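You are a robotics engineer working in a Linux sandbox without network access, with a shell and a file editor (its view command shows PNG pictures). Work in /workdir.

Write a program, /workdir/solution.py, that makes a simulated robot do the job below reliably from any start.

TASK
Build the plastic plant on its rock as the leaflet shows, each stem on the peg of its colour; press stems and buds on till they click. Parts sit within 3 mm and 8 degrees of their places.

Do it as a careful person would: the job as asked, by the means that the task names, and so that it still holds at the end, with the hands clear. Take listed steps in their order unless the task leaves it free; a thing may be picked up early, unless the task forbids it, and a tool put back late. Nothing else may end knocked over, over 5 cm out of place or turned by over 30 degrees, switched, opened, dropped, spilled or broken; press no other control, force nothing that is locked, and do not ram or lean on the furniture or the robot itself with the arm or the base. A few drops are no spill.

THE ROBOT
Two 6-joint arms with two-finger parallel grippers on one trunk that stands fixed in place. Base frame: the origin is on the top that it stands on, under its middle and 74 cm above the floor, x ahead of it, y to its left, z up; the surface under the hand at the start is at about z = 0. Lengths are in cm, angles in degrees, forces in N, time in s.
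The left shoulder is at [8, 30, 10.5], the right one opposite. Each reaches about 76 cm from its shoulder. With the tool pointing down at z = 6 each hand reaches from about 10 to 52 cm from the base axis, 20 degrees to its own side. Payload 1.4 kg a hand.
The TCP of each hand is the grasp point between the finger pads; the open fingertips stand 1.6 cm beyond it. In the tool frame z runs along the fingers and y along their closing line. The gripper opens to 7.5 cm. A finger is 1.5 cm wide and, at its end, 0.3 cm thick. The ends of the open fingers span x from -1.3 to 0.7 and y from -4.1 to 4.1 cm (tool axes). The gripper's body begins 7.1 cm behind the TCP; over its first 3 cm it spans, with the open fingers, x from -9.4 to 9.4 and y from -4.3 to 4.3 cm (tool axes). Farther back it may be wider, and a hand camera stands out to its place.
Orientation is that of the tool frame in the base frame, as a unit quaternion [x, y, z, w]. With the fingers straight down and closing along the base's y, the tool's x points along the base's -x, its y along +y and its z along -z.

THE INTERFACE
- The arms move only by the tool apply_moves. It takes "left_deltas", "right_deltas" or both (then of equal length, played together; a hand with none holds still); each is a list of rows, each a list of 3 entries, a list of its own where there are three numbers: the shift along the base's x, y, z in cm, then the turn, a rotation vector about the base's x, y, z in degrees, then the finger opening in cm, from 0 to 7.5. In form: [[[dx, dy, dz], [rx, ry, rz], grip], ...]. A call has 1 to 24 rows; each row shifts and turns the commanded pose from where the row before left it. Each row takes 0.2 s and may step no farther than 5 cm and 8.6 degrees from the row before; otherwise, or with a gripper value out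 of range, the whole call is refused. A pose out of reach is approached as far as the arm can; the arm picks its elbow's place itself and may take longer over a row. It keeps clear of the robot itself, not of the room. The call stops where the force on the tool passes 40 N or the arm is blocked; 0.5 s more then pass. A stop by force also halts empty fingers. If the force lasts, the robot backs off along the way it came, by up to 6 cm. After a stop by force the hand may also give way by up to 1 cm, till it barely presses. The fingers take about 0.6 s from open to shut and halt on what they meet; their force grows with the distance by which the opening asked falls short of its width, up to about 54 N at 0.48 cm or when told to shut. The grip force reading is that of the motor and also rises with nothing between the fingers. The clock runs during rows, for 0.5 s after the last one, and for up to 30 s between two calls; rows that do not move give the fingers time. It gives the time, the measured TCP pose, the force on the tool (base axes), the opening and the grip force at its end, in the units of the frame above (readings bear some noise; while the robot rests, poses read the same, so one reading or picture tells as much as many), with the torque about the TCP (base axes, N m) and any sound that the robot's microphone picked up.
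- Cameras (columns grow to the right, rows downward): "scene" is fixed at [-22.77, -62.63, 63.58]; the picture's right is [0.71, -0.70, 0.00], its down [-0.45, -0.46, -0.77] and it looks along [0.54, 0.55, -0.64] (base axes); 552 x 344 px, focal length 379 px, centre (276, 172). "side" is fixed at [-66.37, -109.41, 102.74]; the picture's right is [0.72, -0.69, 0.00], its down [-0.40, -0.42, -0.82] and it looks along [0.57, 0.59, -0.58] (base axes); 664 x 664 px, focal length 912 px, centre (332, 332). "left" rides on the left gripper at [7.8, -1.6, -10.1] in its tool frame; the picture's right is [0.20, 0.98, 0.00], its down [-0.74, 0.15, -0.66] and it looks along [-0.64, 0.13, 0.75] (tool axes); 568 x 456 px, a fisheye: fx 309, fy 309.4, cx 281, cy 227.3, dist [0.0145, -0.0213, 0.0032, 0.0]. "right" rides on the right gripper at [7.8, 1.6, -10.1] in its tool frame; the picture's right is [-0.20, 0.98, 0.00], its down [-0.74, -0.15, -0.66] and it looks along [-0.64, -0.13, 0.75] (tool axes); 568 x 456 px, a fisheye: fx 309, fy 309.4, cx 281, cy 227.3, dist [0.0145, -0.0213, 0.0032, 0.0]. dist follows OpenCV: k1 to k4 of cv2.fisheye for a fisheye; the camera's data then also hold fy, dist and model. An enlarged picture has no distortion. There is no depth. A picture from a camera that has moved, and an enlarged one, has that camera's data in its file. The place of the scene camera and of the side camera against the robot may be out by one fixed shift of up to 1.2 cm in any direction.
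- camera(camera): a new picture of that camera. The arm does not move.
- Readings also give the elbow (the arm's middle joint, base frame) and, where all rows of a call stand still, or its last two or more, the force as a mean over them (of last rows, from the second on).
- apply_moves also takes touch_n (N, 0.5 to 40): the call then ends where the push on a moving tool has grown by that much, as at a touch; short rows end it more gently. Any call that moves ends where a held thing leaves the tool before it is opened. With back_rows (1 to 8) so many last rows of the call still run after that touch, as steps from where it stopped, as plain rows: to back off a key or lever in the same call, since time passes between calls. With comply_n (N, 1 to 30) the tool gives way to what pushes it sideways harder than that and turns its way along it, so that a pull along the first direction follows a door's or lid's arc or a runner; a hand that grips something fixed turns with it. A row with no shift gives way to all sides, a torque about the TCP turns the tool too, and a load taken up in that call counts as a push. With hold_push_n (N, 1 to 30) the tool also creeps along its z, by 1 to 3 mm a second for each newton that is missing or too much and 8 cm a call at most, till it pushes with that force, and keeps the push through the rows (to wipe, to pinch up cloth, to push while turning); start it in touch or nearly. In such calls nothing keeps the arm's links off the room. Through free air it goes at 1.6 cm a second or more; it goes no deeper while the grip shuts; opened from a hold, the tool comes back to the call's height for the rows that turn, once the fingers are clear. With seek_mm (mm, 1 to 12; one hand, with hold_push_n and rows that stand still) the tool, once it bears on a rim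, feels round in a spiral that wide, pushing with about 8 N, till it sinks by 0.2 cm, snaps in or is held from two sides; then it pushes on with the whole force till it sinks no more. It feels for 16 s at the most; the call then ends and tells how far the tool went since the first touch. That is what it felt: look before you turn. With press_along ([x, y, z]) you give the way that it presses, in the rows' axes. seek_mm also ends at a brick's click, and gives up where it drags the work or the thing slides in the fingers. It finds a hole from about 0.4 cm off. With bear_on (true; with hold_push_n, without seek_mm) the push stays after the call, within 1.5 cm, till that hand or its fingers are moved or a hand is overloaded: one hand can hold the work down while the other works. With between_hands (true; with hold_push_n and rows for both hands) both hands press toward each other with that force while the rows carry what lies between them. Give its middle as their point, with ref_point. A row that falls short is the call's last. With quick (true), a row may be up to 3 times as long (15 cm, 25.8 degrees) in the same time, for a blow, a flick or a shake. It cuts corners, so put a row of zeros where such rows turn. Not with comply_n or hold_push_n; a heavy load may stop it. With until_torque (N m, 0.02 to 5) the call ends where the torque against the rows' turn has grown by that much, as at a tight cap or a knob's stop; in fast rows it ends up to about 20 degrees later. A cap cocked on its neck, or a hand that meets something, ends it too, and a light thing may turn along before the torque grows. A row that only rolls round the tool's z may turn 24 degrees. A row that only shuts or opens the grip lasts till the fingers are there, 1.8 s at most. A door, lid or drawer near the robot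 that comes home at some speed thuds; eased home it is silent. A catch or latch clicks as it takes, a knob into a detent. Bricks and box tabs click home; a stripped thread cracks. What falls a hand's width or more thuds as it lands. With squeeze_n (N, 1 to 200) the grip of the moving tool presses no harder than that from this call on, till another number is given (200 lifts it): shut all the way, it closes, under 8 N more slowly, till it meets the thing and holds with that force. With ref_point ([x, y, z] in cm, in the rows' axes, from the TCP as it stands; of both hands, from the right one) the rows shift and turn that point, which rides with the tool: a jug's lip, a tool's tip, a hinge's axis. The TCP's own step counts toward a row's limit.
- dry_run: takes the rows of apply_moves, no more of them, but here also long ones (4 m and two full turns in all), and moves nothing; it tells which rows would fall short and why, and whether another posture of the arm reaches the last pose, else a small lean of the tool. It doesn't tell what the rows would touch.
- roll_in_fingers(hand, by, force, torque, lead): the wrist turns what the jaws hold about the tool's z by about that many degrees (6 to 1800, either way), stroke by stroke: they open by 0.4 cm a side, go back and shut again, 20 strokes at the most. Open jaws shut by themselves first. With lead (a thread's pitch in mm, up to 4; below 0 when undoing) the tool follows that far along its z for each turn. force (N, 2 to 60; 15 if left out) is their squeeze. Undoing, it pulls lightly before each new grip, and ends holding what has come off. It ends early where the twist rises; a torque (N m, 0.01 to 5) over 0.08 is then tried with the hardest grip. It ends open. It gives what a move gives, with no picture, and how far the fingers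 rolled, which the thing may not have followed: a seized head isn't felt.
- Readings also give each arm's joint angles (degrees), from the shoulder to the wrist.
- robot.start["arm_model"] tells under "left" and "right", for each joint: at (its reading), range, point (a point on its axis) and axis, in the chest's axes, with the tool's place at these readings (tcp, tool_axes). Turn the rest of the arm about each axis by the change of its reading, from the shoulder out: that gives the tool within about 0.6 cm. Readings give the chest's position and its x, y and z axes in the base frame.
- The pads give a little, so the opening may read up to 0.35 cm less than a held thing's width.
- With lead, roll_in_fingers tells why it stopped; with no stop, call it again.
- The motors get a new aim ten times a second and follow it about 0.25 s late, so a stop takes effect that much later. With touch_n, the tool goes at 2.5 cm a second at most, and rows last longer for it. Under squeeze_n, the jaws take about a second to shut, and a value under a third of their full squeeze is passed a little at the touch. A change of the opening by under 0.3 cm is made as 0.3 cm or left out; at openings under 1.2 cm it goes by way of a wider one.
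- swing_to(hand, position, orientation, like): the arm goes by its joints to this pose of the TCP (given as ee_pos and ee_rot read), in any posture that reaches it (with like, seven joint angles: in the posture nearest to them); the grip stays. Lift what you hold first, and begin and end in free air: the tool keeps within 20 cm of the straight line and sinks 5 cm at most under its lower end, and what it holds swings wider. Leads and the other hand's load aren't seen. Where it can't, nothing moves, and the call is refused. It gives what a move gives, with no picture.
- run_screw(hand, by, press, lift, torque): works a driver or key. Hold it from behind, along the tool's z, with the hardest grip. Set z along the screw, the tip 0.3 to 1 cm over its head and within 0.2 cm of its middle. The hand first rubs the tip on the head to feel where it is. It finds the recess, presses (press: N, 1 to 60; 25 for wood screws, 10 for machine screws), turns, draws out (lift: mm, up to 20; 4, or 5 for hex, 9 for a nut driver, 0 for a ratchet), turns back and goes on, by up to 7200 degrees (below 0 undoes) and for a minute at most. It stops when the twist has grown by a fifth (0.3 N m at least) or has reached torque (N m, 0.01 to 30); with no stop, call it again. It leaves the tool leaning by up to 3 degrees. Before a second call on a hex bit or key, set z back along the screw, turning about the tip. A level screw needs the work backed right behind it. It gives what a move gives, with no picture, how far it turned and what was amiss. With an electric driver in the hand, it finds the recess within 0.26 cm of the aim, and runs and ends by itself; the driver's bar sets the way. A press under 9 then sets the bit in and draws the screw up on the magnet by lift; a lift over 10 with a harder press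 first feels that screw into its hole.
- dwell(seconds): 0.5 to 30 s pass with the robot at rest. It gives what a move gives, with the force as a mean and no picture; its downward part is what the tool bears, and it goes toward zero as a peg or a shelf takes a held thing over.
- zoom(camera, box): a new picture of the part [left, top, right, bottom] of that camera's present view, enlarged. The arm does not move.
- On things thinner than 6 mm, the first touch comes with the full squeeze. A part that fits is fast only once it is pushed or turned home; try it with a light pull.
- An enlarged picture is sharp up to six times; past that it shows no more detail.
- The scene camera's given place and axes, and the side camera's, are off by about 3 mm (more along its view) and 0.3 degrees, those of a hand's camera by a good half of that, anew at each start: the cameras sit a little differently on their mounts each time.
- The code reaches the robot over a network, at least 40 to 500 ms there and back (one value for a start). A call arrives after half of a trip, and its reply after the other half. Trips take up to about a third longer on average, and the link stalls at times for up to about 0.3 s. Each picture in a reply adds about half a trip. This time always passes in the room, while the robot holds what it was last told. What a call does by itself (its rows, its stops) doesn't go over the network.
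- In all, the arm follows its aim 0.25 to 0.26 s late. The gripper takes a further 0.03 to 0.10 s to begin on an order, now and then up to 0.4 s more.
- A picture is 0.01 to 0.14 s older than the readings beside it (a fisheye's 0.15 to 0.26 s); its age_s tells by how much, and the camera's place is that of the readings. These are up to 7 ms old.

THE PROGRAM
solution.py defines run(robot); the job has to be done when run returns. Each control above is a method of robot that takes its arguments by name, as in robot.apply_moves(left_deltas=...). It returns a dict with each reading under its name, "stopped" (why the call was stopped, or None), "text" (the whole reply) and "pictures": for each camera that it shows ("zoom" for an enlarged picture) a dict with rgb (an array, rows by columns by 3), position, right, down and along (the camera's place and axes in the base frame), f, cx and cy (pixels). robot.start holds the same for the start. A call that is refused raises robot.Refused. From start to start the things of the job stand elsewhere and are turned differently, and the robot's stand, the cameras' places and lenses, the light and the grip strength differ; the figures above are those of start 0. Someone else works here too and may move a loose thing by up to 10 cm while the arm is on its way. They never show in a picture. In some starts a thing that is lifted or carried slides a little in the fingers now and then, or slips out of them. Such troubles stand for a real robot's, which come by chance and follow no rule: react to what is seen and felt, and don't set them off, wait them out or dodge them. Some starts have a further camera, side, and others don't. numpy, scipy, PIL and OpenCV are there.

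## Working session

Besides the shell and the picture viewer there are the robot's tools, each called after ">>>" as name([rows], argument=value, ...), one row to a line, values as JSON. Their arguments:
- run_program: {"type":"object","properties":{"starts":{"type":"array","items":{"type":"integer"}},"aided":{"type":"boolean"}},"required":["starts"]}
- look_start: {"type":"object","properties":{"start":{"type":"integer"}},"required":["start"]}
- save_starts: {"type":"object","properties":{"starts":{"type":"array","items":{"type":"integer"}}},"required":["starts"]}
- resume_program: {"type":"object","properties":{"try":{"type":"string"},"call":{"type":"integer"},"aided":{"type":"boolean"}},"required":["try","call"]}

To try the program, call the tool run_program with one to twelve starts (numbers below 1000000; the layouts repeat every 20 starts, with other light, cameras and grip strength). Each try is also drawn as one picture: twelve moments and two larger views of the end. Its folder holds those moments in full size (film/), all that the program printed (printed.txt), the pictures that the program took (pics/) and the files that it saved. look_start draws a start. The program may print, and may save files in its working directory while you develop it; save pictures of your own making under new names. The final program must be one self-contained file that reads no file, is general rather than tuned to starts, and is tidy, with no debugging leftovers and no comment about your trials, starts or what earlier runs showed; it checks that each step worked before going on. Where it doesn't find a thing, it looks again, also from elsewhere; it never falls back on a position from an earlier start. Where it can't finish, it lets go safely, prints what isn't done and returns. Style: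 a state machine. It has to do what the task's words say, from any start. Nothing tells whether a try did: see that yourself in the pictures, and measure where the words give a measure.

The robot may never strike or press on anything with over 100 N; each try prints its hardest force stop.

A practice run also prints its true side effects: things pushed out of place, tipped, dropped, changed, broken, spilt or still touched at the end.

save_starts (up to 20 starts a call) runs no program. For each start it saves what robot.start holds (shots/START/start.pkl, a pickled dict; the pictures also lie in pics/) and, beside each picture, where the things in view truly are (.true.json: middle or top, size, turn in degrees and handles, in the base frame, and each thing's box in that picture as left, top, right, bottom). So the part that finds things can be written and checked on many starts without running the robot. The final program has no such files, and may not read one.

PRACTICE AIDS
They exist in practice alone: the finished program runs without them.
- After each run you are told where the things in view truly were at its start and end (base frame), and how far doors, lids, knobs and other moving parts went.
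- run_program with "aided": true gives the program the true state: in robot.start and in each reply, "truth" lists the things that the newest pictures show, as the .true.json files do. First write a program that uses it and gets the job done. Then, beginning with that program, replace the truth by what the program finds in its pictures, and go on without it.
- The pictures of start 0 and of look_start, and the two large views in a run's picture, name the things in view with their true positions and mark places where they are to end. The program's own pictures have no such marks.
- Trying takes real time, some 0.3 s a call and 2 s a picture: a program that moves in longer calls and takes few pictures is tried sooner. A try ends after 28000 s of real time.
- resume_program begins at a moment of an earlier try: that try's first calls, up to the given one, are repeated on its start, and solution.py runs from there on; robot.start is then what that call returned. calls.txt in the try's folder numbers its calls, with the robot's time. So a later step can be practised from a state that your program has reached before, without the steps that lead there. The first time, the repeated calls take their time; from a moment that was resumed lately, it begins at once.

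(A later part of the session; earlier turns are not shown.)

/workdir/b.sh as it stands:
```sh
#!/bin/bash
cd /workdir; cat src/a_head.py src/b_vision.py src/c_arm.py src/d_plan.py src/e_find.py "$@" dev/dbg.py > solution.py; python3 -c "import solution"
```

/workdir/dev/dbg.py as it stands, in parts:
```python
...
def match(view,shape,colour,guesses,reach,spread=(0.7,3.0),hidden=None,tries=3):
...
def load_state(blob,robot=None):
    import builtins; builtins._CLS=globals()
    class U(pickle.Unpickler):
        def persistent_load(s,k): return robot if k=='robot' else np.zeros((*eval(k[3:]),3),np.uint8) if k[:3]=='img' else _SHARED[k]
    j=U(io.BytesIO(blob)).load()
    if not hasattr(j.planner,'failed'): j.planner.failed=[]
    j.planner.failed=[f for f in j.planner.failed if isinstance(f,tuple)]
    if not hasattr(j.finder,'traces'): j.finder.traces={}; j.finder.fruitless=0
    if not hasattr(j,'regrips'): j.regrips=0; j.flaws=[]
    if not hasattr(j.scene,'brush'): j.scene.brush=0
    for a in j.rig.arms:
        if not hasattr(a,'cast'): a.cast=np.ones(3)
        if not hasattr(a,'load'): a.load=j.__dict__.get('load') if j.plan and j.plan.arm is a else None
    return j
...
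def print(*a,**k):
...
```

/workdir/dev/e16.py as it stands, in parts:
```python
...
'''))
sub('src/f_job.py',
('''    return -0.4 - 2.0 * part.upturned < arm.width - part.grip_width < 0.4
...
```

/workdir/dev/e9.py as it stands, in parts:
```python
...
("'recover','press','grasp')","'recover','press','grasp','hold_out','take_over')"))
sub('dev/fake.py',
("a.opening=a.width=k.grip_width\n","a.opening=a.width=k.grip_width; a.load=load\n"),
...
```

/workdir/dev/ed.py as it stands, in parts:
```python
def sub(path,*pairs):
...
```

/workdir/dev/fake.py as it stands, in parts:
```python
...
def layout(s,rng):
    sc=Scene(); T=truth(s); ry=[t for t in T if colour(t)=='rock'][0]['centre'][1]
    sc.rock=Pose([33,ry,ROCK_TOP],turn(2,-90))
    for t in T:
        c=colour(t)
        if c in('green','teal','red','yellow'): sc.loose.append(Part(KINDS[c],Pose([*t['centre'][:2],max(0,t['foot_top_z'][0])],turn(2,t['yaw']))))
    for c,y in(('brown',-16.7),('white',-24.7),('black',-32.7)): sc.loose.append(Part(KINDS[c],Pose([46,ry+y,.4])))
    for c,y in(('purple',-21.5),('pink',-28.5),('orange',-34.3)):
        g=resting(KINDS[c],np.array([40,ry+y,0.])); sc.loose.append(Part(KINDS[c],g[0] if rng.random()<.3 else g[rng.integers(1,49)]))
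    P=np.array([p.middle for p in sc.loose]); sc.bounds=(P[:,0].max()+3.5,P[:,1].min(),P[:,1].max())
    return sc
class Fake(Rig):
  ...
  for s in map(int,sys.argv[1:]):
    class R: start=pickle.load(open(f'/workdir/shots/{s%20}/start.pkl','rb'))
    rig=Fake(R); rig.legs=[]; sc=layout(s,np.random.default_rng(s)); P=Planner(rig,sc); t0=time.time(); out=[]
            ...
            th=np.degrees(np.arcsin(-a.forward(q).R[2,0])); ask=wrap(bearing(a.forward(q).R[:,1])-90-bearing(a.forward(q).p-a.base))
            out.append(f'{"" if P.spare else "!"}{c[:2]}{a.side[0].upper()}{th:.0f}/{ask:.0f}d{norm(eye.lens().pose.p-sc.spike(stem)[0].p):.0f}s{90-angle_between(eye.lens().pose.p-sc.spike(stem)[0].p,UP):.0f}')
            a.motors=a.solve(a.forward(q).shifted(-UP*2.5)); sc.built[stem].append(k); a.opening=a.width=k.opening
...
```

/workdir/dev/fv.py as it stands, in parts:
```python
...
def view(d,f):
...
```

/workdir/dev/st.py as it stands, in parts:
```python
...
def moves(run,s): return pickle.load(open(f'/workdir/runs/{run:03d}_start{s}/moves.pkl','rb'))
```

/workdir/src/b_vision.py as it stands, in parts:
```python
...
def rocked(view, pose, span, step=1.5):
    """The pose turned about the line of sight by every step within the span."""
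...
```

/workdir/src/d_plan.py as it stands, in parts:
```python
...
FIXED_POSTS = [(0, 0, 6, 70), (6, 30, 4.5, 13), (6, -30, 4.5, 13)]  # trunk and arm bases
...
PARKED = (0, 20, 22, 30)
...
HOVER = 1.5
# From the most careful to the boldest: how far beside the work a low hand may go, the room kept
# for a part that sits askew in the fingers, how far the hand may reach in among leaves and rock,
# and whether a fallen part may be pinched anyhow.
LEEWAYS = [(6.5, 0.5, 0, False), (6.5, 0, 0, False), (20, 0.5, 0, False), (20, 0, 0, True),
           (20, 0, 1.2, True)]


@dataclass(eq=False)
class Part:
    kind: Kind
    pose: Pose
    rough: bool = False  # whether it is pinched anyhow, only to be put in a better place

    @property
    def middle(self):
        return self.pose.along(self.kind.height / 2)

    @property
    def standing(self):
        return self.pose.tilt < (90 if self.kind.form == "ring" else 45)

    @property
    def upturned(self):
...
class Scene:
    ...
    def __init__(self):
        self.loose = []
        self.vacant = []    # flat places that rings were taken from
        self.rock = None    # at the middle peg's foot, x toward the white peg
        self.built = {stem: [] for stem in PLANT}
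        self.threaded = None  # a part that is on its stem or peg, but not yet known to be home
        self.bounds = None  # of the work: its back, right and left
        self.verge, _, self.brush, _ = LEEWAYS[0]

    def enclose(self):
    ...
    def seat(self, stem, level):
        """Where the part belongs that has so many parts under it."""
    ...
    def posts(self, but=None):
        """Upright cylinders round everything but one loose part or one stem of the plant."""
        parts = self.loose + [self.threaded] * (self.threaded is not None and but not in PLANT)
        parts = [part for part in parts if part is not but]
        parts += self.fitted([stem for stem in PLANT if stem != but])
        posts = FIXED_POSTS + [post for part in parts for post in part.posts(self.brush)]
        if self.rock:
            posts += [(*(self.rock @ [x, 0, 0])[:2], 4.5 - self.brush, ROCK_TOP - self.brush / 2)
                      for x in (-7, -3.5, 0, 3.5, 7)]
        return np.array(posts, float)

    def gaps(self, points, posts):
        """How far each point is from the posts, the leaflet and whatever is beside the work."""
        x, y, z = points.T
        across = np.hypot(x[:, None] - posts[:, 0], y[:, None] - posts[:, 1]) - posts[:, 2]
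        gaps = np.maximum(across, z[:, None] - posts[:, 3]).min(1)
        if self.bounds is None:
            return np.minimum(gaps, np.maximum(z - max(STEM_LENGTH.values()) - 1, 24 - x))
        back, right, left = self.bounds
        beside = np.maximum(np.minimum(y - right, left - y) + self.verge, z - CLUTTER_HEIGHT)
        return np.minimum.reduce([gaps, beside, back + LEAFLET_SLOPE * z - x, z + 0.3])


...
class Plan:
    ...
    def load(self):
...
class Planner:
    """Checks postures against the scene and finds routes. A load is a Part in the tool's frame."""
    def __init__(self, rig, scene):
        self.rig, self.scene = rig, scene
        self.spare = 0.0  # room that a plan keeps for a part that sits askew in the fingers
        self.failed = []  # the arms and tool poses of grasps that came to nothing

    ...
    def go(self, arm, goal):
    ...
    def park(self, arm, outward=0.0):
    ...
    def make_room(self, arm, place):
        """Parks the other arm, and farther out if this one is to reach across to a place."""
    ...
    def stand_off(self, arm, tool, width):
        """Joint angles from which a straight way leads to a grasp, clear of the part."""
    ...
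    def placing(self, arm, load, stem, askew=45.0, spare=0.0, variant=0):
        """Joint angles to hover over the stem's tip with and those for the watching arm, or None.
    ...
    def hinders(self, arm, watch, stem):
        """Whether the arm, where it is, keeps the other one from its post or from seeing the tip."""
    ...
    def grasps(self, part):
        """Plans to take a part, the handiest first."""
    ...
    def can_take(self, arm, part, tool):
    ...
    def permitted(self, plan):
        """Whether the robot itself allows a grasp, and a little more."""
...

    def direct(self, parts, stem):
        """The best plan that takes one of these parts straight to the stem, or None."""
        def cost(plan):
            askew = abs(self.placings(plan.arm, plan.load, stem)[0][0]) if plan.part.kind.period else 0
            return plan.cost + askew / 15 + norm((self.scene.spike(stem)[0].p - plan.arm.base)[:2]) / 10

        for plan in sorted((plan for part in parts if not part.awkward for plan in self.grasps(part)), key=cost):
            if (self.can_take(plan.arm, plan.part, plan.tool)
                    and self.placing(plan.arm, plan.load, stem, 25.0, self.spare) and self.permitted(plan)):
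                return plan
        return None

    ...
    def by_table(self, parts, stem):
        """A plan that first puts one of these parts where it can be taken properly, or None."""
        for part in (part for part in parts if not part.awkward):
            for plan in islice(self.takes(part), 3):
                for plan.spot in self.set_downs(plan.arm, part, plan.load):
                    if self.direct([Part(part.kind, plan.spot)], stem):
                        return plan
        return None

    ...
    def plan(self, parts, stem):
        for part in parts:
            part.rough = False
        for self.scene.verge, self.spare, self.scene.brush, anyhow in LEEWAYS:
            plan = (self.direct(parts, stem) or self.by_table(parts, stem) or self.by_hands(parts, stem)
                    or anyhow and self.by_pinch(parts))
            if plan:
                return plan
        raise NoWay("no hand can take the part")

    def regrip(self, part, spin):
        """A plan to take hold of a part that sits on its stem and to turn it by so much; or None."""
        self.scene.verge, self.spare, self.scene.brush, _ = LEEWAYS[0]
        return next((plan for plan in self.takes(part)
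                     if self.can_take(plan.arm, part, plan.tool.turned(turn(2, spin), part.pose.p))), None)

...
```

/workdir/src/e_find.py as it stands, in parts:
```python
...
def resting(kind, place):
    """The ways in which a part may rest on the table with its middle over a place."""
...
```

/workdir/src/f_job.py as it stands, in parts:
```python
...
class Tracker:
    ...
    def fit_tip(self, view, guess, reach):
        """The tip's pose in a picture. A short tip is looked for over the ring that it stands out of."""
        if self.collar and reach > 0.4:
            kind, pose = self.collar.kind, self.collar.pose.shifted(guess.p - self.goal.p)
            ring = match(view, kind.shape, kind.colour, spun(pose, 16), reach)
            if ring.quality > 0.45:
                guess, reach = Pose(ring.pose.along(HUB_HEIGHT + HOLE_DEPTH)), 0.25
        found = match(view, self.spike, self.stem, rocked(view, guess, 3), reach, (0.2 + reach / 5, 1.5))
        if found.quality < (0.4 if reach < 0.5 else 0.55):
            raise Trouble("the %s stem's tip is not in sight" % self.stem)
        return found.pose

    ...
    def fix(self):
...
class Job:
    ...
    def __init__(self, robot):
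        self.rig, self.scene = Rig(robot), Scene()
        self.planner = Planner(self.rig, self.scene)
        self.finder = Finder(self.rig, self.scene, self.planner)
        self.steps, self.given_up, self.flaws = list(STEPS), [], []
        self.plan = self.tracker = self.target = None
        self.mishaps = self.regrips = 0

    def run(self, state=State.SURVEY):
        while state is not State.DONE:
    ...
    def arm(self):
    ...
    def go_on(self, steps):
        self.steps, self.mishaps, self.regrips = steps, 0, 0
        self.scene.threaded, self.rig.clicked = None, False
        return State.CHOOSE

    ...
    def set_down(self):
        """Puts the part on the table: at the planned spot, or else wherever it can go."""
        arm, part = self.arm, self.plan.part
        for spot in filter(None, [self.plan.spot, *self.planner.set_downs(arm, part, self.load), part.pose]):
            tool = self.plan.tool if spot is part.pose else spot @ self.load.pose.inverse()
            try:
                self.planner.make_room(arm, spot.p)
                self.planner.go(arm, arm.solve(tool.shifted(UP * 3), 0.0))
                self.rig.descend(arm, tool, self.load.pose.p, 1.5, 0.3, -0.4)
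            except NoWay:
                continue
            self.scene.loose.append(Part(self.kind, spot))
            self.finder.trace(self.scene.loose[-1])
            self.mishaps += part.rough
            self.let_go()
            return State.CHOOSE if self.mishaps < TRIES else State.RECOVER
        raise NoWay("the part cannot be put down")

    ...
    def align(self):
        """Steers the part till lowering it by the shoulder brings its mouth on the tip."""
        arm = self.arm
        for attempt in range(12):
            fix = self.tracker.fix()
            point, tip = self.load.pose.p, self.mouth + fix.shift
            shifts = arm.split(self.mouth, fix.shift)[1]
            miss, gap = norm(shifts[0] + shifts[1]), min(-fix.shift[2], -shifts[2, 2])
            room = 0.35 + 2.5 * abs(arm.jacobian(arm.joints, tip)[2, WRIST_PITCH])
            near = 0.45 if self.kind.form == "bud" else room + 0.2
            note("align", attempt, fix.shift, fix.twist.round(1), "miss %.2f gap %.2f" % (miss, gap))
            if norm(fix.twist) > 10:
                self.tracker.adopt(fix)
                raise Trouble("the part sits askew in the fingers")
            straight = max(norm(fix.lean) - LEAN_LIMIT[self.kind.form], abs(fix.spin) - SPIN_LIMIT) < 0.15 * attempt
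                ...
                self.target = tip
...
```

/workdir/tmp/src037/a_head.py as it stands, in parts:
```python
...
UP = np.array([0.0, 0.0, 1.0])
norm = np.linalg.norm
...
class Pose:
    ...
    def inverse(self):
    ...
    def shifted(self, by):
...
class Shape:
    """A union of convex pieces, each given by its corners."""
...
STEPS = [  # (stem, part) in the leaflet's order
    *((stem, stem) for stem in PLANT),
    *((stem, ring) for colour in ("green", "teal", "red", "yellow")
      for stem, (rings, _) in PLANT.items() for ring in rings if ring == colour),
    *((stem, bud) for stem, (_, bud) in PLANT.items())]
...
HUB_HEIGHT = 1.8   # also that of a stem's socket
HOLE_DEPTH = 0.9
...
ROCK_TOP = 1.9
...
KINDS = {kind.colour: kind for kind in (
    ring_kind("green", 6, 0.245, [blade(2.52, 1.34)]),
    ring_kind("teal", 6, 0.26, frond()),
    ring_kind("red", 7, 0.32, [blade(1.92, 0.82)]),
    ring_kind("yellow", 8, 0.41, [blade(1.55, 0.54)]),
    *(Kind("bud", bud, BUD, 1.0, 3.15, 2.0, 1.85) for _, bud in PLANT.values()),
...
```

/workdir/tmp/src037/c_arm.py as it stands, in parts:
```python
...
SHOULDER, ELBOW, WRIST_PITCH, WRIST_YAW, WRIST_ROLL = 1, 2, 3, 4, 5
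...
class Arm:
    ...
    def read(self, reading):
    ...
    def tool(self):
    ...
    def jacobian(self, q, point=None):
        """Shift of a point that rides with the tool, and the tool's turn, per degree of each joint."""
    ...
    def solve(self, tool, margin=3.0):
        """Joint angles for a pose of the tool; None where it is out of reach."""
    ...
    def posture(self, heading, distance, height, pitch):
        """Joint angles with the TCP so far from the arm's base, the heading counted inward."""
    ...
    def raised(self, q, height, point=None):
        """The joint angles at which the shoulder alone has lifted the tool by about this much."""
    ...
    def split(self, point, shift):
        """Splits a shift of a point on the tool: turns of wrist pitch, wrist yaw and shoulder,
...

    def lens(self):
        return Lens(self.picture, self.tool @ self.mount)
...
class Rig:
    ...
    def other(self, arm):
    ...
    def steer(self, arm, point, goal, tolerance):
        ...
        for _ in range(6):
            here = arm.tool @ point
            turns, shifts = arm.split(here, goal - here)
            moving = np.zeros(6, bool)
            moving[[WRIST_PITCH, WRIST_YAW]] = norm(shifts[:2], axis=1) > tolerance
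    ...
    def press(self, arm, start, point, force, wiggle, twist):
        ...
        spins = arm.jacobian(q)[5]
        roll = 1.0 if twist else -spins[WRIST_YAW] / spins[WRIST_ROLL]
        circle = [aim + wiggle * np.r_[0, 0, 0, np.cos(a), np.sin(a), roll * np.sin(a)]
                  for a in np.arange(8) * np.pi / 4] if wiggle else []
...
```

```bash
cd /workdir; sed -n 310,448p runs/041_start75/log.txt | cut -c1-170
```

```text
[1405 #217] CHOOSE
[1405 #217] call 772
[1405 #217] APPROACH black purple right [ 39.25 -17.35   1.06] pitch -65 spot
[1415 #218] GRASP
[1425 #219] load 0.79 [-0.31  0.43 -0.32] turn 8 1.88
[1425 #219] SET_DOWN
[1438 #219] CHOOSE
[1438 #219] call 789
[1438 #219] APPROACH black purple right [ 33.25 -15.75   1.39] pitch 68 
[1447 #220] GRASP
[1458 #221] load 0.88 [ 0.01  0.14 -0.09] turn 9 1.9
[1458 #221] CARRY
[1480 #222] ALIGN
[1480 #224] align 0 [ 0.02 -0.22 -1.43] [ 0.4 -0.6  0. ] miss 0.45 gap 1.12
[1491 #226] align 1 [ 0.05  0.05 -0.08] [ 2.7 -0.8  0.2] miss 0.10 gap 0.08
[1510 #228] align 2 [-0.02  0.08 -0.45] [ 1.2 -0.3  0. ] miss 0.05 gap 0.45
[1510 #228] INSERT
[1513 #229] insert 0 0.55 [-0.5 -1.2 -0.1]
[1513 #229] SLIDE
[1516 #229] RELEASE
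[1535 #230] check 0.93 [ 0.1  -0.07  0.4 ] spin 0
[1535 #230] CONFIRM
[1535 #230] !! no click
[1535 #230] APPROACH black purple left [32.87 14.53 12.74] pitch 22 
[1548 #231] check 0.94 [ 0.12 -0.22  0.05] spin 0
[1548 #231] GRASP
[1556 #232] load 0.91 [ 0.21 -0.09 -0.15] turn 4 1.9
[1556 #232] PRESS
[1556 #232] lean [ 2.83 -0.68  0.  ]
[1558 #232] press 5 [-0.05  0.05 -0.08] [-1.48  2.07  3.39] 1.9
[1560 #232] press 8 [-0.06  0.06 -0.11] [-1.37  1.69  5.87] 1.9
[1561 #232]    >> None ['heard: snap']
[1561 #232] press 11 [-0.09  0.06 -0.24] [-0.2   1.52  9.45] 1.9
[1563 #232] RELEASE
[1571 #233] check 0.97 [0.01 0.03 0.05] spin 0
[1571 #233] CONFIRM
[1571 #233] CHOOSE
[1571 #233] call 857
[1571 #233] APPROACH brown pink right [ 42.03 -21.58   1.02] pitch 88 
[1585 #234] CHOOSE
[1585 #234] call 864
[1585 #234] APPROACH brown pink right [ 41.56 -22.09   0.87] pitch 80 
[1588 #235] GRASP
[1599 #236] load 0.84 [-0.18  0.08 -0.03] turn 2 1.93
[1599 #236] CARRY
[1623 #237] ALIGN
[1623 #239] align 0 [-0.41 -0.43 -1.57] [-0.8  2.5  0. ] miss 3.74 gap -2.16
[1637 #241] align 1 [ 0.08  0.1  -0.46] [-3.   1.8 -0. ] miss 0.36 gap 0.46
[1659 #243] align 2 [ 0.21  0.02 -0.54] [-2.6  1.9 -0. ] miss 0.46 gap 0.54
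[1681 #245] !! align: the brown stem's tip is not in sight
[1681 #245] RECOVER
[1701 #246] load 0.74 [ 0.01  0.   -0.01] turn 1 1.93
[1701 #246] CARRY
[1725 #247] ALIGN
[1725 #249] align 0 [-0.4  -0.41 -1.61] [-0.2  2.2  0. ] miss 3.81 gap -2.19
[1742 #251] !! align: the brown stem's tip is not in sight
[1742 #251] RECOVER
[1765 #252] load 0.74 [ 0.06 -0.   -0.04] turn 1 1.93
[1765 #252] CARRY
[1787 #253] ALIGN
[1787 #255] align 0 [-0.48 -0.45 -1.52] [0.6 1.5 0. ] miss 4.24 gap -2.71
[1804 #257] align 1 [ 0.07  0.1  -0.76] [-1.5  3.9  0. ] miss 0.12 gap 0.76
[1809 #259] !! align: the brown stem's tip is not in sight
[1809 #259] RECOVER
[1830 #260] load 0.75 [ 0.04  0.   -0.03] turn 1 1.92
[1830 #260] CARRY
[1852 #261] ALIGN
[1852 #263] align 0 [-0.5  -0.46 -1.6 ] [-2.4  0.3  0. ] miss 4.35 gap -2.73
[1873 #265] align 1 [ 0.19  0.08 -0.71] [-1.5  1.9  0.1] miss 0.58 gap 0.71
[1895 #267] align 2 [ 0.03  0.14 -0.6 ] [-2.2  3.   0.1] miss 0.21 gap 0.60
[1918 #269] align 3 [ 0.19 -0.04 -0.52] [-3.6  1.5  0. ] miss 0.31 gap 0.52
[1926 #271] align 4 [ 0.02  0.15 -0.51] [-4.2  1.9  0.1] miss 0.30 gap 0.51
[1941 #273] align 5 [ 0.08  0.12 -0.67] [-3.2  1.8  0.1] miss 0.29 gap 0.67
[1962 #275] align 6 [ 0.03  0.2  -0.74] [-1.9  1.1  0.1] miss 0.34 gap 0.74
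[1984 #277] align 7 [ 0.14  0.04 -0.75] [-5.2  0.4  0.2] miss 0.21 gap 0.75
[2006 #279] align 8 [ 0.04  0.14 -0.55] [-3.7  2.3  0.2] miss 0.31 gap 0.55
[2018 #281] align 9 [ 0.15  0.07 -0.72] [-5.  -0.6  0.2] miss 0.36 gap 0.72
[2040 #283] align 10 [ 0.04  0.15 -0.52] [-4.1  0.9  0.3] miss 0.41 gap 0.52
[2050 #285] align 11 [ 0.1   0.1  -0.52] [-5.2 -1.1  0.2] miss 0.47 gap 0.52
[2073 #285] !! align: the part does not come to rest over the tip
[2073 #285] RECOVER
[2093 #286] load 0.83 [ 0.12 -0.01 -0.04] turn 7 1.88
[2093 #286] CARRY
[2093 #286] !! cannot go on as held
[2093 #286] SET_DOWN
[2112 #286] CHOOSE
[2112 #286] call 1102
[2112 #286] APPROACH brown pink right [ 26.66 -24.12   1.55] pitch 80 
[2114 #287] GRASP
[2125 #288] load 0.90 [-0.05  0.05 -0.08] turn 1 1.93
[2125 #288] CARRY
[2147 #289] ALIGN
[2147 #291] align 0 [-0.59 -0.48 -1.56] [-4.1  3.8 -0. ] miss 4.03 gap -2.45
[2162 #293] align 1 [ 0.14  0.11 -0.57] [-0.4  0.6 -0. ] miss 0.33 gap 0.57
[2184 #295] align 2 [ 0.01  0.1  -0.08] [ 0.6  0.5 -0. ] miss 0.24 gap 0.08
[2203 #297] align 3 [ 0.03  0.03 -0.15] [ 1.   1.9 -0.1] miss 0.08 gap 0.15
[2226 #299] align 4 [ 0.05  0.12 -0.45] [ 0.9  2.5 -0.1] miss 0.21 gap 0.45
[2244 #301] align 5 [ 0.08  0.05 -0.49] [ 1.5  2.2 -0.1] miss 0.11 gap 0.49
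[2265 #303] align 6 [ 0.04  0.11 -0.57] [-0.   1.4 -0.1] miss 0.12 gap 0.57
[2287 #305] align 7 [ 0.15  0.03 -0.52] [ 0.1  1.7 -0.1] miss 0.20 gap 0.52
[2309 #307] align 8 [ 0.07  0.14 -0.72] [ 1.3  3.2 -0.2] miss 0.18 gap 0.72
[2322 #309] align 9 [ 0.04  0.12 -0.48] [ 1.8  3.1 -0.2] miss 0.17 gap 0.48
[2328 #311] align 10 [ 0.04  0.14 -0.66] [ 1.5  3.3 -0.2] miss 0.14 gap 0.66
[2336 #313] align 11 [ 0.11  0.11 -0.79] [ 1.8  3.  -0.2] miss 0.14 gap 0.79
[2344 #313] !! align: the part does not come to rest over the tip
[2344 #313] RECOVER
[2363 #314] load 0.80 [ 0.09 -0.02 -0.05] turn 2 1.89
[2363 #314] CARRY
[2386 #315] ALIGN
[2386 #317] align 0 [-0.66 -0.29 -1.66] [-2.3  4.8 -0. ] miss 4.67 gap -2.98
[2403 #319] align 1 [ 0.15  0.11 -0.65] [ 0.4  0.6 -0. ] miss 0.44 gap 0.65
[2426 #321] align 2 [ 0.04  0.07 -0.08] [ 1.5  1.5 -0.1] miss 0.25 gap 0.08
[2439 #323] align 3 [ 0.1   0.07 -0.34] [ 2.2 -0.6 -0.1] miss 0.32 gap 0.34
[2445 #325] align 4 [ 0.06  0.06 -0.3 ] [ 1.6  1.2 -0.1] miss 0.20 gap 0.30
[2458 #327] align 5 [ 0.    0.11 -0.45] [ 0.2  0.4 -0. ] miss 0.06 gap 0.45
[2458 #327] INSERT
[2462 #328] insert 0 0.32 [-0.6  0.  -1.4]
[2462 #328] SLIDE
[2464 #328] RELEASE
[2484 #329] check 0.96 [-0.02 -0.27  0.45] spin 0
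[2484 #329] CONFIRM
[2484 #329] !! no click
[2484 #329] APPROACH brown pink left [32.9   7.53 14.54] pitch 22 
[2498 #330] check 0.86 [ 0.02 -0.26  0.31] spin 0
[2498 #330] GRASP
[2506 #331] load 0.84 [ 0.19 -0.1  -0.23] turn 7 1.93
[2506 #331] PRESS
[2506 #331] lean [ 4.81  1.52 -0.  ]
[2508 #331] press 5 [-0.05  0.11 -0.05] [-2.71  3.98  0.94] 1.93
[2510 #331] press 8 [-0.03  0.1  -0.14] [-2.92  3.06  4.08] 1.93
[2511 #331] press 11 [-0.05  0.1  -0.19] [-1.64  2.16  7.81] 1.93
[2514 #331]    >> None ['heard: snap']
[2514 #331] press 14 [-0.07  0.03 -0.28] [-0.5   0.94 10.93] 1.93
[2516 #331] RELEASE
[2524 #332] check 0.89 [0.15 0.03 0.04] spin 0
[2524 #332] CONFIRM
[2524 #332] CHOOSE
[2524 #332] call 1303
[2530 #332] !! real time 3039 cpu 114
```

View /workdir/runs/041_start66/film.png

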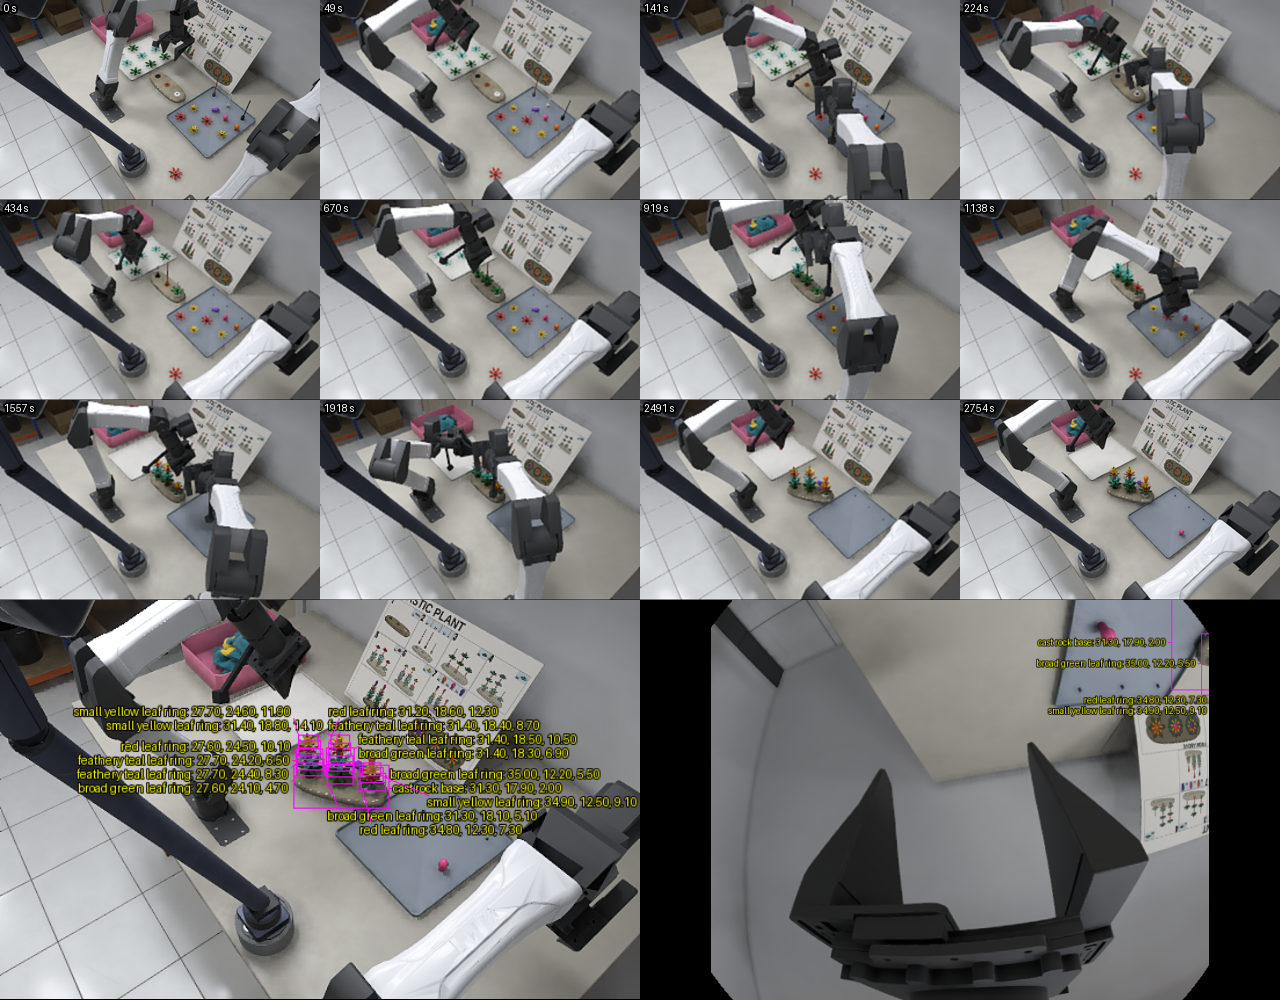

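```bash
cd /workdir/dev; cat st.py; python3 - <<'EOF'
import pickle,numpy as np
np.set_printoptions(precision=1,suppress=True,linewidth=200)
M=pickle.load(open('/workdir/runs/041_start66/moves.pkl','rb'))
for m in M:
    if m['n']==274: print(m['side'],m['aims'].min(0),m['aims'].max(0),m['force'])
EOF
python3 m3.py 4 320 41:75:238,239,240,241,242,243,244,245,250,251,258,259; python3 - <<'EOF'
import glob,re,collections
S=collections.defaultdict(list)
for f in sorted(glob.glob('/workdir/runs/0[234]*/log.txt')):
    L=open(f).read().split('\n'); cur=None
    for l in L:
        m=re.search(r'APPROACH (\w+) (orange|purple|pink) (\w+) \[(.*?)\] pitch (-?\d+) ?(spot)?',l)
        if m:
            z=float(m[4].split()[2]); cur=[0,0,f[14:25]]
            if not m[6] and z<3: S[int(m[5])//10*10].append(cur)
        elif 'APPROACH' in l: cur=None
        elif cur and ' align ' in l: cur[0]+=1
        elif cur and '!!' in l and 'no click' not in l and 'real' not in l: cur[1]+=1
for k in sorted(S): 
    v=[c for c in S[k] if c[0]]
    print(k,len(v),sorted(c[0] for c in v)[::max(1,len(v)//15)],'troubles',[(c[2],c[1]) for c in v if c[1]])
EOF
```

```text
import sys,pickle,numpy as np
sys.path.insert(0,'/workdir')
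import solution as S
from solution import *
np.set_printoptions(precision=2,suppress=True,linewidth=200)
def states(run,s): return pickle.load(open(f'/workdir/runs/{run:03d}_start{s}/states.pkl','rb'))
def state(run,s,name,n): return load_state([x for x in states(run,s) if x[1]==name and x[2]==n][-1][3])
def moves(run,s): return pickle.load(open(f'/workdir/runs/{run:03d}_start{s}/moves.pkl','rb'))
left [-33.5 -30.4 167.  -38.8  17.2 -83.3] [-33.5 -30.4 167.  -36.2  19.8  73.6] [-1.6  1.1  1.1]
left [-33.7 -30.5 167.1 -37.5  18.2  -4.1] [-33.6 -30.5 167.2 -37.5  18.3  -3.4] [-0.2  0.1  0.4]
left [-33.6 -30.5 167.4 -37.9  18.3  -3.4] [-33.6 -30.5 167.4 -37.9  18.3  -3.4] [ 0.7 -0.2 -0.2]
20 53 [2, 2, 2, 2, 3, 3, 3, 3, 3, 3, 3, 3, 3, 3, 3, 4, 4, 5] troubles [('024_start0/', 2), ('024_start15', 1), ('025_start1/', 1), ('025_start5/', 1), ('025_start8/', 1), ('028_start22', 7), ('028_start25', 3), ('028_start25', 1), ('028_start28', 8), ('031_start48', 1)]
30 12 [2, 3, 3, 3, 3, 4, 4, 4, 4, 4, 4, 5] troubles [('028_start22', 1), ('037_start46', 2)]
40 2 [2, 3] troubles []
50 16 [1, 2, 2, 3, 3, 3, 3, 3, 4, 4, 4, 4, 4, 4, 5, 12] troubles [('031_start38', 2), ('031_start48', 1), ('037_start43', 2)]
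60 6 [1, 3, 3, 3, 5, 5] troubles [('028_start28', 2)]
70 11 [2, 2, 2, 3, 3, 3, 3, 4, 5, 7, 8] troubles [('031_start34', 1)]
80 6 [3, 5, 8, 15, 18, 18] troubles [('024_start0/', 6), ('025_start9/', 1), ('041_start66', 1), ('041_start75', 5), ('041_start75', 1)]
```

View /workdir/tmp/m.png

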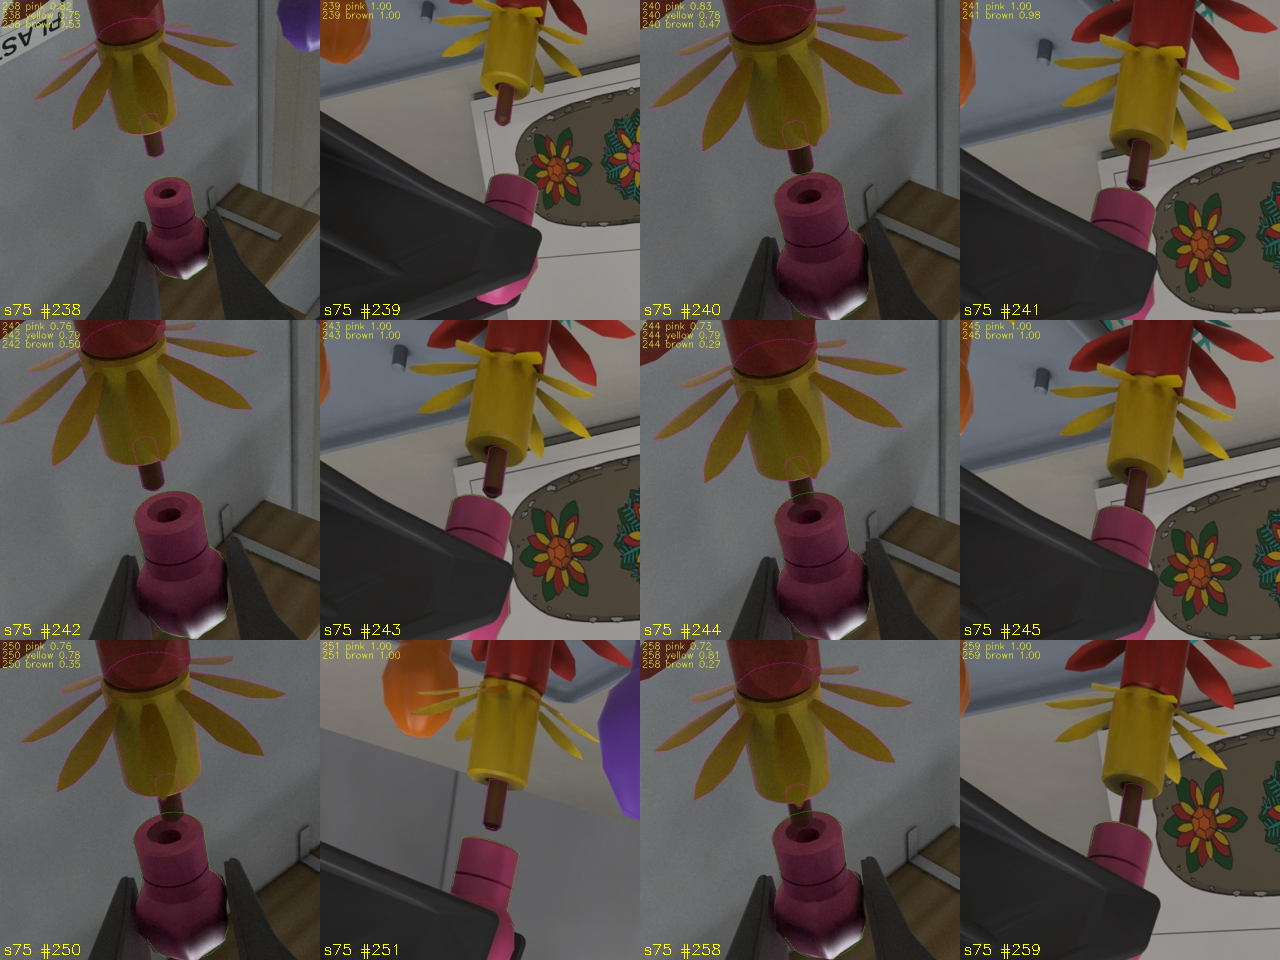

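```bash
cd /workdir; cp -r src tmp/src041; cat > dev/e20.py <<'EOF'
from ed import sub
sub('src/c_arm.py',
('''        roll = 1.0 if twist else -spins[WRIST_YAW] / spins[WRIST_ROLL]
''','''        roll = 1.0 if twist else np.clip(-spins[WRIST_YAW] / spins[WRIST_ROLL], -1, 1)
'''),
('''        here = arm.tool @ point
        drop = arm.split(here, goal - here)[1][2, 2] + short
''','''        drop = (goal - arm.tool @ point)[2] + short
'''),
('''    def lens(self):''','''    def miss(self, point, shift):
        """By how much a point of the tool falls wide of this shift if the shoulder alone lowers it."""
        way = self.jacobian(self.joints, point)[:3, SHOULDER]
        return norm(shift - way * shift[2] / way[2])

    def lens(self):'''))
sub('src/d_plan.py',
('''# From the most careful to the boldest: how far beside the work a low hand may go, the room kept
# for a part that sits askew in the fingers, how far the hand may reach in among leaves and rock,
# and whether a fallen part may be pinched anyhow.
LEEWAYS = [(6.5, 0.5, 0, False), (6.5, 0, 0, False), (20, 0.5, 0, False), (20, 0, 0, True),
           (20, 0, 1.2, True)]
''','''

@dataclass
class Leeway:
    """How bold a plan may be."""
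    verge: float = 6.5    # how far beside the work a low hand may go
    spare: float = 0.5    # room kept for a part that sits askew in the fingers
    brush: float = 0.0    # how far the hand may reach in among leaves and rock
    pitch: float = 61.0   # how far from upright the hand may be over a stem
    anyhow: bool = False  # whether a fallen part may be pinched anyhow


LEEWAYS = [Leeway(), Leeway(spare=0), Leeway(spare=0, pitch=81), Leeway(20, pitch=81),
           Leeway(20, 0, pitch=135, anyhow=True), Leeway(20, 0, 1.2, 135, True)]
'''),
('''        self.verge, _, self.brush, _ = LEEWAYS[0]
''','''        self.leeway = LEEWAYS[0]
'''),
('''        posts = FIXED_POSTS + [post for part in parts for post in part.posts(self.brush)]
''','''        brush = self.leeway.brush
        posts = FIXED_POSTS + [post for part in parts for post in part.posts(brush)]
'''),
('''4.5 - self.brush, ROCK_TOP - self.brush / 2)''','''4.5 - brush, ROCK_TOP - brush / 2)'''),
('''+ self.verge, z''','''+ self.leeway.verge, z'''),
('''        self.spare = 0.0  # room that a plan keeps for a part that sits askew in the fingers
''',''),
('''        for plan in sorted((plan for part in parts if not part.awkward for plan in self.grasps(part)), key=cost):
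            if (self.can_take(plan.arm, plan.part, plan.tool)
                    and self.placing(plan.arm, plan.load, stem, 25.0, self.spare) and self.permitted(plan)):
''','''        leeway = self.scene.leeway
        for plan in sorted((plan for part in parts if not part.awkward for plan in self.grasps(part)), key=cost):
            if (180 - plan.load.pose.tilt < leeway.pitch and self.can_take(plan.arm, plan.part, plan.tool)
                    and self.placing(plan.arm, plan.load, stem, 25.0, leeway.spare) and self.permitted(plan)):
'''),
('''        for self.scene.verge, self.spare, self.scene.brush, anyhow in LEEWAYS:
''','''        for self.scene.leeway in LEEWAYS:
'''),
('''or anyhow and self.by_pinch''','''or self.scene.leeway.anyhow and self.by_pinch'''),
('''        self.scene.verge, self.spare, self.scene.brush, _ = LEEWAYS[0]
''','''        self.scene.leeway = LEEWAYS[0]
'''))
sub('src/f_job.py',
('''        if self.collar and reach > 0.4:
            kind, pose = self.collar.kind, self.collar.pose.shifted(guess.p - self.goal.p)
''','''        hidden = None
        if self.collar and reach > 0.4:
            kind, pose = self.collar.kind, self.collar.pose.shifted(guess.p - self.goal.p)
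'''),
('''        found = match(view, self.spike, self.stem, rocked(view, guess, 3), reach, (0.2 + reach / 5, 1.5))
''','''            if view.pose.p[2] < guess.p[2] - HOLE_DEPTH:
                hidden = Shape(kind.shape.pieces[0] - UP * (HUB_HEIGHT + HOLE_DEPTH))
        found = match(view, self.spike, self.stem, rocked(view, guess, 3), reach, (0.2 + reach / 5, 1.5), hidden)
'''),
('''            shifts = arm.split(self.mouth, fix.shift)[1]
            miss, gap = norm(shifts[0] + shifts[1]), min(-fix.shift[2], -shifts[2, 2])
''','''            miss = arm.miss(self.mouth, fix.shift)
            gap = -max(fix.shift[2], arm.split(self.mouth, fix.shift)[1][2, 2])
'''),
('''            self.mishaps += part.rough
''','''            self.mishaps += part.rough or self.put_aside
            self.put_aside = True
'''),
('''        self.mishaps = self.regrips = 0
''','''        self.mishaps = self.regrips = 0
        self.put_aside = False  # whether this step's part has been put down before
'''),
('''        self.steps, self.mishaps, self.regrips = steps, 0, 0
''','''        self.steps, self.mishaps, self.regrips, self.put_aside = steps, 0, 0, False
'''))
sub('dev/dbg.py',
('''    if not hasattr(j.scene,'brush'): j.scene.brush=0
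''','''    if not hasattr(j.scene,'leeway'): j.scene.leeway=LEEWAYS[0]
    if not hasattr(j,'put_aside'): j.put_aside=False
'''))
sub('dev/fake.py',('g[rng.integers(1,49)]','g[rng.integers(1,len(g))]'),('"" if P.spare else "!"','"!"*LEEWAYS.index(sc.leeway)'))
EOF
cd dev; python3 e20.py; cd ..; ./b.sh src/f_job.py; grep -n "\.spare\|\.verge\|\.brush" src/*.py; cd dev; python3 lg.py 41 | sed 's/.*or>wh/or>wh/' | cut -c1-330
```

```text
src/d_plan.py:126:        brush = self.leeway.brush
src/d_plan.py:141:        beside = np.maximum(np.minimum(y - right, left - y) + self.leeway.verge, z - CLUTTER_HEIGHT)
src/d_plan.py:464:                    and self.placing(plan.arm, plan.load, stem, 25.0, leeway.spare) and self.permitted(plan)):
or>whR22#222 aaai0.66 pp | pu>blR78#233 aaaaai0.56  <no click #248>  | pu>blR22#248 pppp | pi>brR22#251 aaai0.57 pp <real time 2040 cpu 85 #262>  

or>whR22#237 aai0.64 ppp | pu>blR68#246 aaaaai0.55  <no click #261>  | pu>blL22#261 ppp | pi>brR22#264 aaai0.53 pp <real time 2215 cpu 90 #275>  

or>whL30#221 aaai0.53 pp | pu>blR78*#232  | pu>blL88#234  <carry: there is no clear way for the left arm #237>  <cannot go on as held #238>  | pu>blL88#238 aaaaaaaaaaaa <align: the part does not come to rest over th #265> aaai-0.03 i1.90  <   >> None ['heard: thud']> c0.00c0.00 SURVEYc0.00c0.00 <no click #298>  | pu>blL22#298 c0

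or>whR22#224 aaai0.57 pp | pu>blR22#235 aaai0.59 p | pi>brR58#246 aaai0.57  <no click #257>  | pi>brR22#257 pppp <real time 2061 cpu 84 #260>  

or>whR22#221 aai0.51 p | pu>blR30#230 aaaai0.58 pp | pi>brR22#243 aaaai0.58 p <real time 1943 cpu 86 #256>  

or>whR22#212 aai0.64 ppp | pu>blR30#221  <approach: the part is not where it was #222>  SURVEY | pu>blR30#226 aaaai0.63 pp | pi>brR78#239 aaai0.48  <no click #250>  | pi>brL22#250 ppp <real time 2080 cpu 84 #253>  

or>whR22#206 aaai0.70 ppp | pu>blR-65*#217  | pu>blR68#219 aaai0.55  <no click #230>  | pu>blL22#230 ppp | pi>brR88#233  | pi>brR80#234 aaa <align: the brown stem's tip is not in sight #245> a <align: the brown stem's tip is not in sight #251> aa <align: the brown stem's tip is not in sight #259> aaaaaaaaaaaa <align: the part do

or>whR22#230 aai0.61 p | pu>blR78#239 aaai0.60  <no click #250>  | pu>blL22#250 ppp | pi>brR50#253 aaaai0.57  <no click #266>  | pi>brL22#266 pp <real time 2099 cpu 88 #269>  
```

```bash
cd /workdir/dev; cat > q11.py <<'EOF'
from fake import *
for s in map(int,sys.argv[1:]):
  class R: start=pickle.load(open(f'/workdir/shots/{s%20}/start.pkl','rb'))
  for bi,(stem,c) in enumerate(STEPS[-3:]):
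    out=[]; t0=time.time()
    for yaw in range(0,360,30):
      rig=Fake(R); rig.legs=[]; sc=layout(s,np.random.default_rng(s)); P=Planner(rig,sc)
      for a in rig.arms: a.motors=a.posture(*PARKED)
      for st,cc in STEPS[:17+bi]: sc.built[st].append(KINDS[cc])
      sc.vacant=[p.pose.p for p in sc.loose if p.kind.period and p.pose.p[2]>.2]
      sc.loose=[p for p in sc.loose if p.kind.colour in [x for _,x in STEPS[17+bi:]]]
      part=[p for p in sc.loose if p.kind.colour==c][0]; part.pose=resting(part.kind,part.middle*[1,1,0])[1+yaw//15]
      o=''
      for rep in range(3):
        try: pl=P.plan([p for p in sc.loose if p.kind.colour==c],stem)
        except Trouble: o+='NOPLAN'; break
        a=pl.arm; eye=rig.other(a); k=pl.part.kind; load=pl.load; o+='!'*LEEWAYS.index(sc.leeway)+f'{a.side[0].upper()}{180-load.pose.tilt:.0f}'
        try:
          P.make_room(a,pl.part.pose.p); a.opening=k.opening; P.go(a,P.stand_off(a,pl.tool,k.opening)); sc.loose.remove(pl.part); a.opening=a.width=k.grip_width; a.load=load
          a.motors=a.solve(pl.tool.shifted(UP*3))
          if pl.spot:
            P.go(a,a.solve((pl.spot@load.pose.inverse()).shifted(UP*3))); a.load=None; sc.loose.append(Part(k,pl.spot)); o+='*'; continue
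          q,w=P.placing(a,load,stem) or P.placing(a,load,stem,spare=-.3); eye.opening=7.5; h=P.hinders(a,w,stem); h and P.park(a); P.go(eye,w); P.go(a,a.raised(q,1.5)); a.load=None
          sc.threaded=Part(k,sc.seat(stem,len(sc.built[stem])))
          if not P.regrip(sc.threaded,0): o+='NOREGRIP'
        except Trouble as e: o+='TROUBLE%d'%e.__traceback__.tb_lineno
        break
      out.append(o)
    print(s,c,round((time.time()-t0)/12,1),*out,flush=True)
EOF
(timeout 550 python3 q11.py 0 2 7 > ../tmp/a.txt 2>&1 &) ; timeout 550 python3 q11.py 6 15; sleep 20; cat ../tmp/a.txt
```

```text
6 orange 0.7 R78*R58 R88*R58 R88*R58 R68*R58 R88*R58 R50 R65*L58 !!!R65*L58 R85*L58 R85*L58 R100*R58 R100*R58
6 purple 0.8 L88*L58 L78*L58 L68*L58 R88*L58 R78*L58 R68*L58 L65*L58 L50 L78*L58 L88*L58 R78*L58 R78*L58
6 pink 0.7 R78*L58 R78*L58 R78*L58 R78*L58 R58*L58 R58*L58 R65*L58 L68*L58 R65*L58 L100*L58 R88*L58 R78*L58
15 orange 0.5 R78*R58 !!!R100*R68*R58 !!!R100*R78*R58 R78*R58 R65*R58 R65*R58 R65*R58 !!!R65*R85*R58 R85*R58 R100*R58 R100*R58 R100*R58
15 purple 0.6 R78*R58 R78*R58 R78*R58 R78*R58 R78*R58 R68*R58 R65*R58 R65*R58 R65*R58 R58 R68*R58 R78*R58
15 pink 0.4 R78*R58 R78*R58 R68*R58 R50 R50 R65*R58 R65*R58 R65*R58 R65*R58 R78*R58 R88*R58 R78*R58
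0 orange 0.7 R78*R58 R78*R58 R88*R58 R68*R58 R65*R58 R65*R58 R65*R58 R85*R58 R100*R58 R100*R58 R100*R58 R100*R58
0 purple 0.7 R78*R58 R78*R58 R68*R58 R78*R58 R68*R58 R65*R58 R65*R58 R65*R58 R78*R58 R68*R58 R78*R58 R78*R58
0 pink 0.5 R78*R58 R78*R58 R68*R58 R50 R50 R65*R58 R65*R58 R65*R58 R88*R58 R78*R58 R88*R58 R78*R58
2 orange 0.5 R78*R58 R78*R58 R88*R58 R68*R58 R65*R58 R65*R58 R65*R58 R85*R58 !!!R50 R100*R58 R100*R58 R100*R58
2 purple 0.4 R78*R58 R78*R58 R68*R58 R78*R58 R68*R58 R65*R58 R65*R58 R65*R58 R65*R58 R58 R78*R58 R78*R58
2 pink 0.5 R78*R58 R78*R58 R68*R58 R50 R50 R65*R58 R65*R58 R65*R58 R65*R58 R78*R58 R78*R58 R78*R58
7 orange 0.6 R78*R58 R100*R58 R78*R58 R78*R58 R65*R58 R65*R58 R65*R58 R65*R58 R88*R58 R88*R58 R88*R58 R78*R58
7 purple 0.7 R78*R58 R78*R58 R68*R58 R78*R58 R78*R58 R65*R58 R65*R58 R65*R58 R65*R58 R58 R68*R58 R78*R58
7 pink 0.5 R78*R58 R78*R58 R68*R58 R50 R50 R65*R58 R65*R58 R65*R58 R50 R50 R68*R58 R78*R58
```

```bash
cd /workdir; cat > dev/e21.py <<'EOF'
from ed import sub
sub('src/d_plan.py',
('pitch: float = 61.0','pitch: float = 71.0'),
('''    def direct(self, parts, stem):
        """The best plan that takes one of these parts straight to the stem, or None."""
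''','''    def direct(self, parts, stem, margin=0.0):
        """The best plan that takes one of these parts straight to the stem, or None.

        margin: by how much the hand has to stay more upright than the leeway allows.
        """
'''),
('''180 - plan.load.pose.tilt < leeway.pitch and''','''180 - plan.load.pose.tilt < leeway.pitch - margin and'''),
('''plan.spot)], stem):''','''plan.spot)], stem, 10.0):'''))
EOF
cd dev; python3 e21.py; cd ..; ./b.sh src/f_job.py; cd dev; (timeout 550 python3 q11.py 0 2 7 > ../tmp/a.txt 2>&1 &) ; timeout 550 python3 q11.py 6 15; sleep 15; cat ../tmp/a.txt; (python3 fake.py 0 2 6 7 15 9 > ../tmp/fake.txt 2>&1 &)
cat > resume.txt <<'EOF'
041_start66 853
---
041_start75 857
EOF
```

```text
6 orange 0.6 R78*R58 R88*R58 R88*R58 R68 R88*R58 R50 R65*L58 !!!R65*L58 R85*L58 R85*L58 R100*R58 R100*R58
6 purple 0.8 L88*L58 L78*L58 L68 R88*L58 R78*L58 R68*L58 L65*L58 L50 L78*L58 L88*L58 R78*L58 R78*L58
6 pink 0.7 R78*L58 R78*L58 L68 R78*L58 R58*L58 R58*L58 R65*L58 L68 R65*L58 L100*L58 R88*L58 R78*L58
15 orange 0.5 R78*R58 !!!R100*R68 !!!R100*R68 R78*R58 R65*R58 R65*R58 R65*R58 !!!R65*R85*R58 R85*R58 R100*R58 R100*R58 R100*R58
15 purple 0.6 R78*R58 R78*R58 R78*R58 R78*R58 R78*R58 R68*R58 R65*R58 R65*R58 R65*R58 R58 R68*R58 R78*R58
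15 pink 0.4 R78*R58 R78*R58 R68 R50 R50 R65*R58 R65*R58 R65*R58 R65*R58 R78*R58 R88*R58 R78*R58
0 orange 0.6 R78*R58 R78*R58 R88*R58 R68 R65*R58 R65*R58 R65*R58 R85*R58 R100*R58 R100*R58 R100*R58 R100*R58
0 purple 0.6 R78*R58 R78*R58 R68 R78*R58 R68 R65*R58 R65*R58 R65*R58 R78*R58 R68 R78*R58 R78*R58
0 pink 0.5 R78*R58 R78*R58 R68 R50 R50 R65*R58 R65*R58 R65*R58 R88*R58 R78*R58 R88*R58 R78*R58
2 orange 0.5 R78*R58 R78*R58 R88*R58 R68 R65*R58 R65*R58 R65*R58 R85*R58 !!!R50 R100*R58 R100*R58 R100*R58
2 purple 0.4 R78*R58 R78*R58 R68*R58 R78*R58 R68*R58 R65*R58 R65*R58 R65*R58 R65*R58 R58 R78*R58 R78*R58
2 pink 0.5 R78*R58 R78*R58 R68 R50 R50 R65*R58 R65*R58 R65*R58 R65*R58 R78*R58 R78*R58 R78*R58
7 orange 0.6 R78*R58 R100*R58 R78*R58 R78*R58 R65*R58 R65*R58 R65*R58 R65*R58 R88*R58 R88*R58 R88*R58 R78*R58
7 purple 0.7 R78*R58 R78*R58 R68*R58 R78*R58 R78*R58 R65*R58 R65*R58 R65*R58 R65*R58 R58 R68*R58 R78*R58
7 pink 0.4 R78*R58 R78*R58 R68 R50 R50 R65*R58 R65*R58 R65*R58 R50 R50 R68 R78*R58
```

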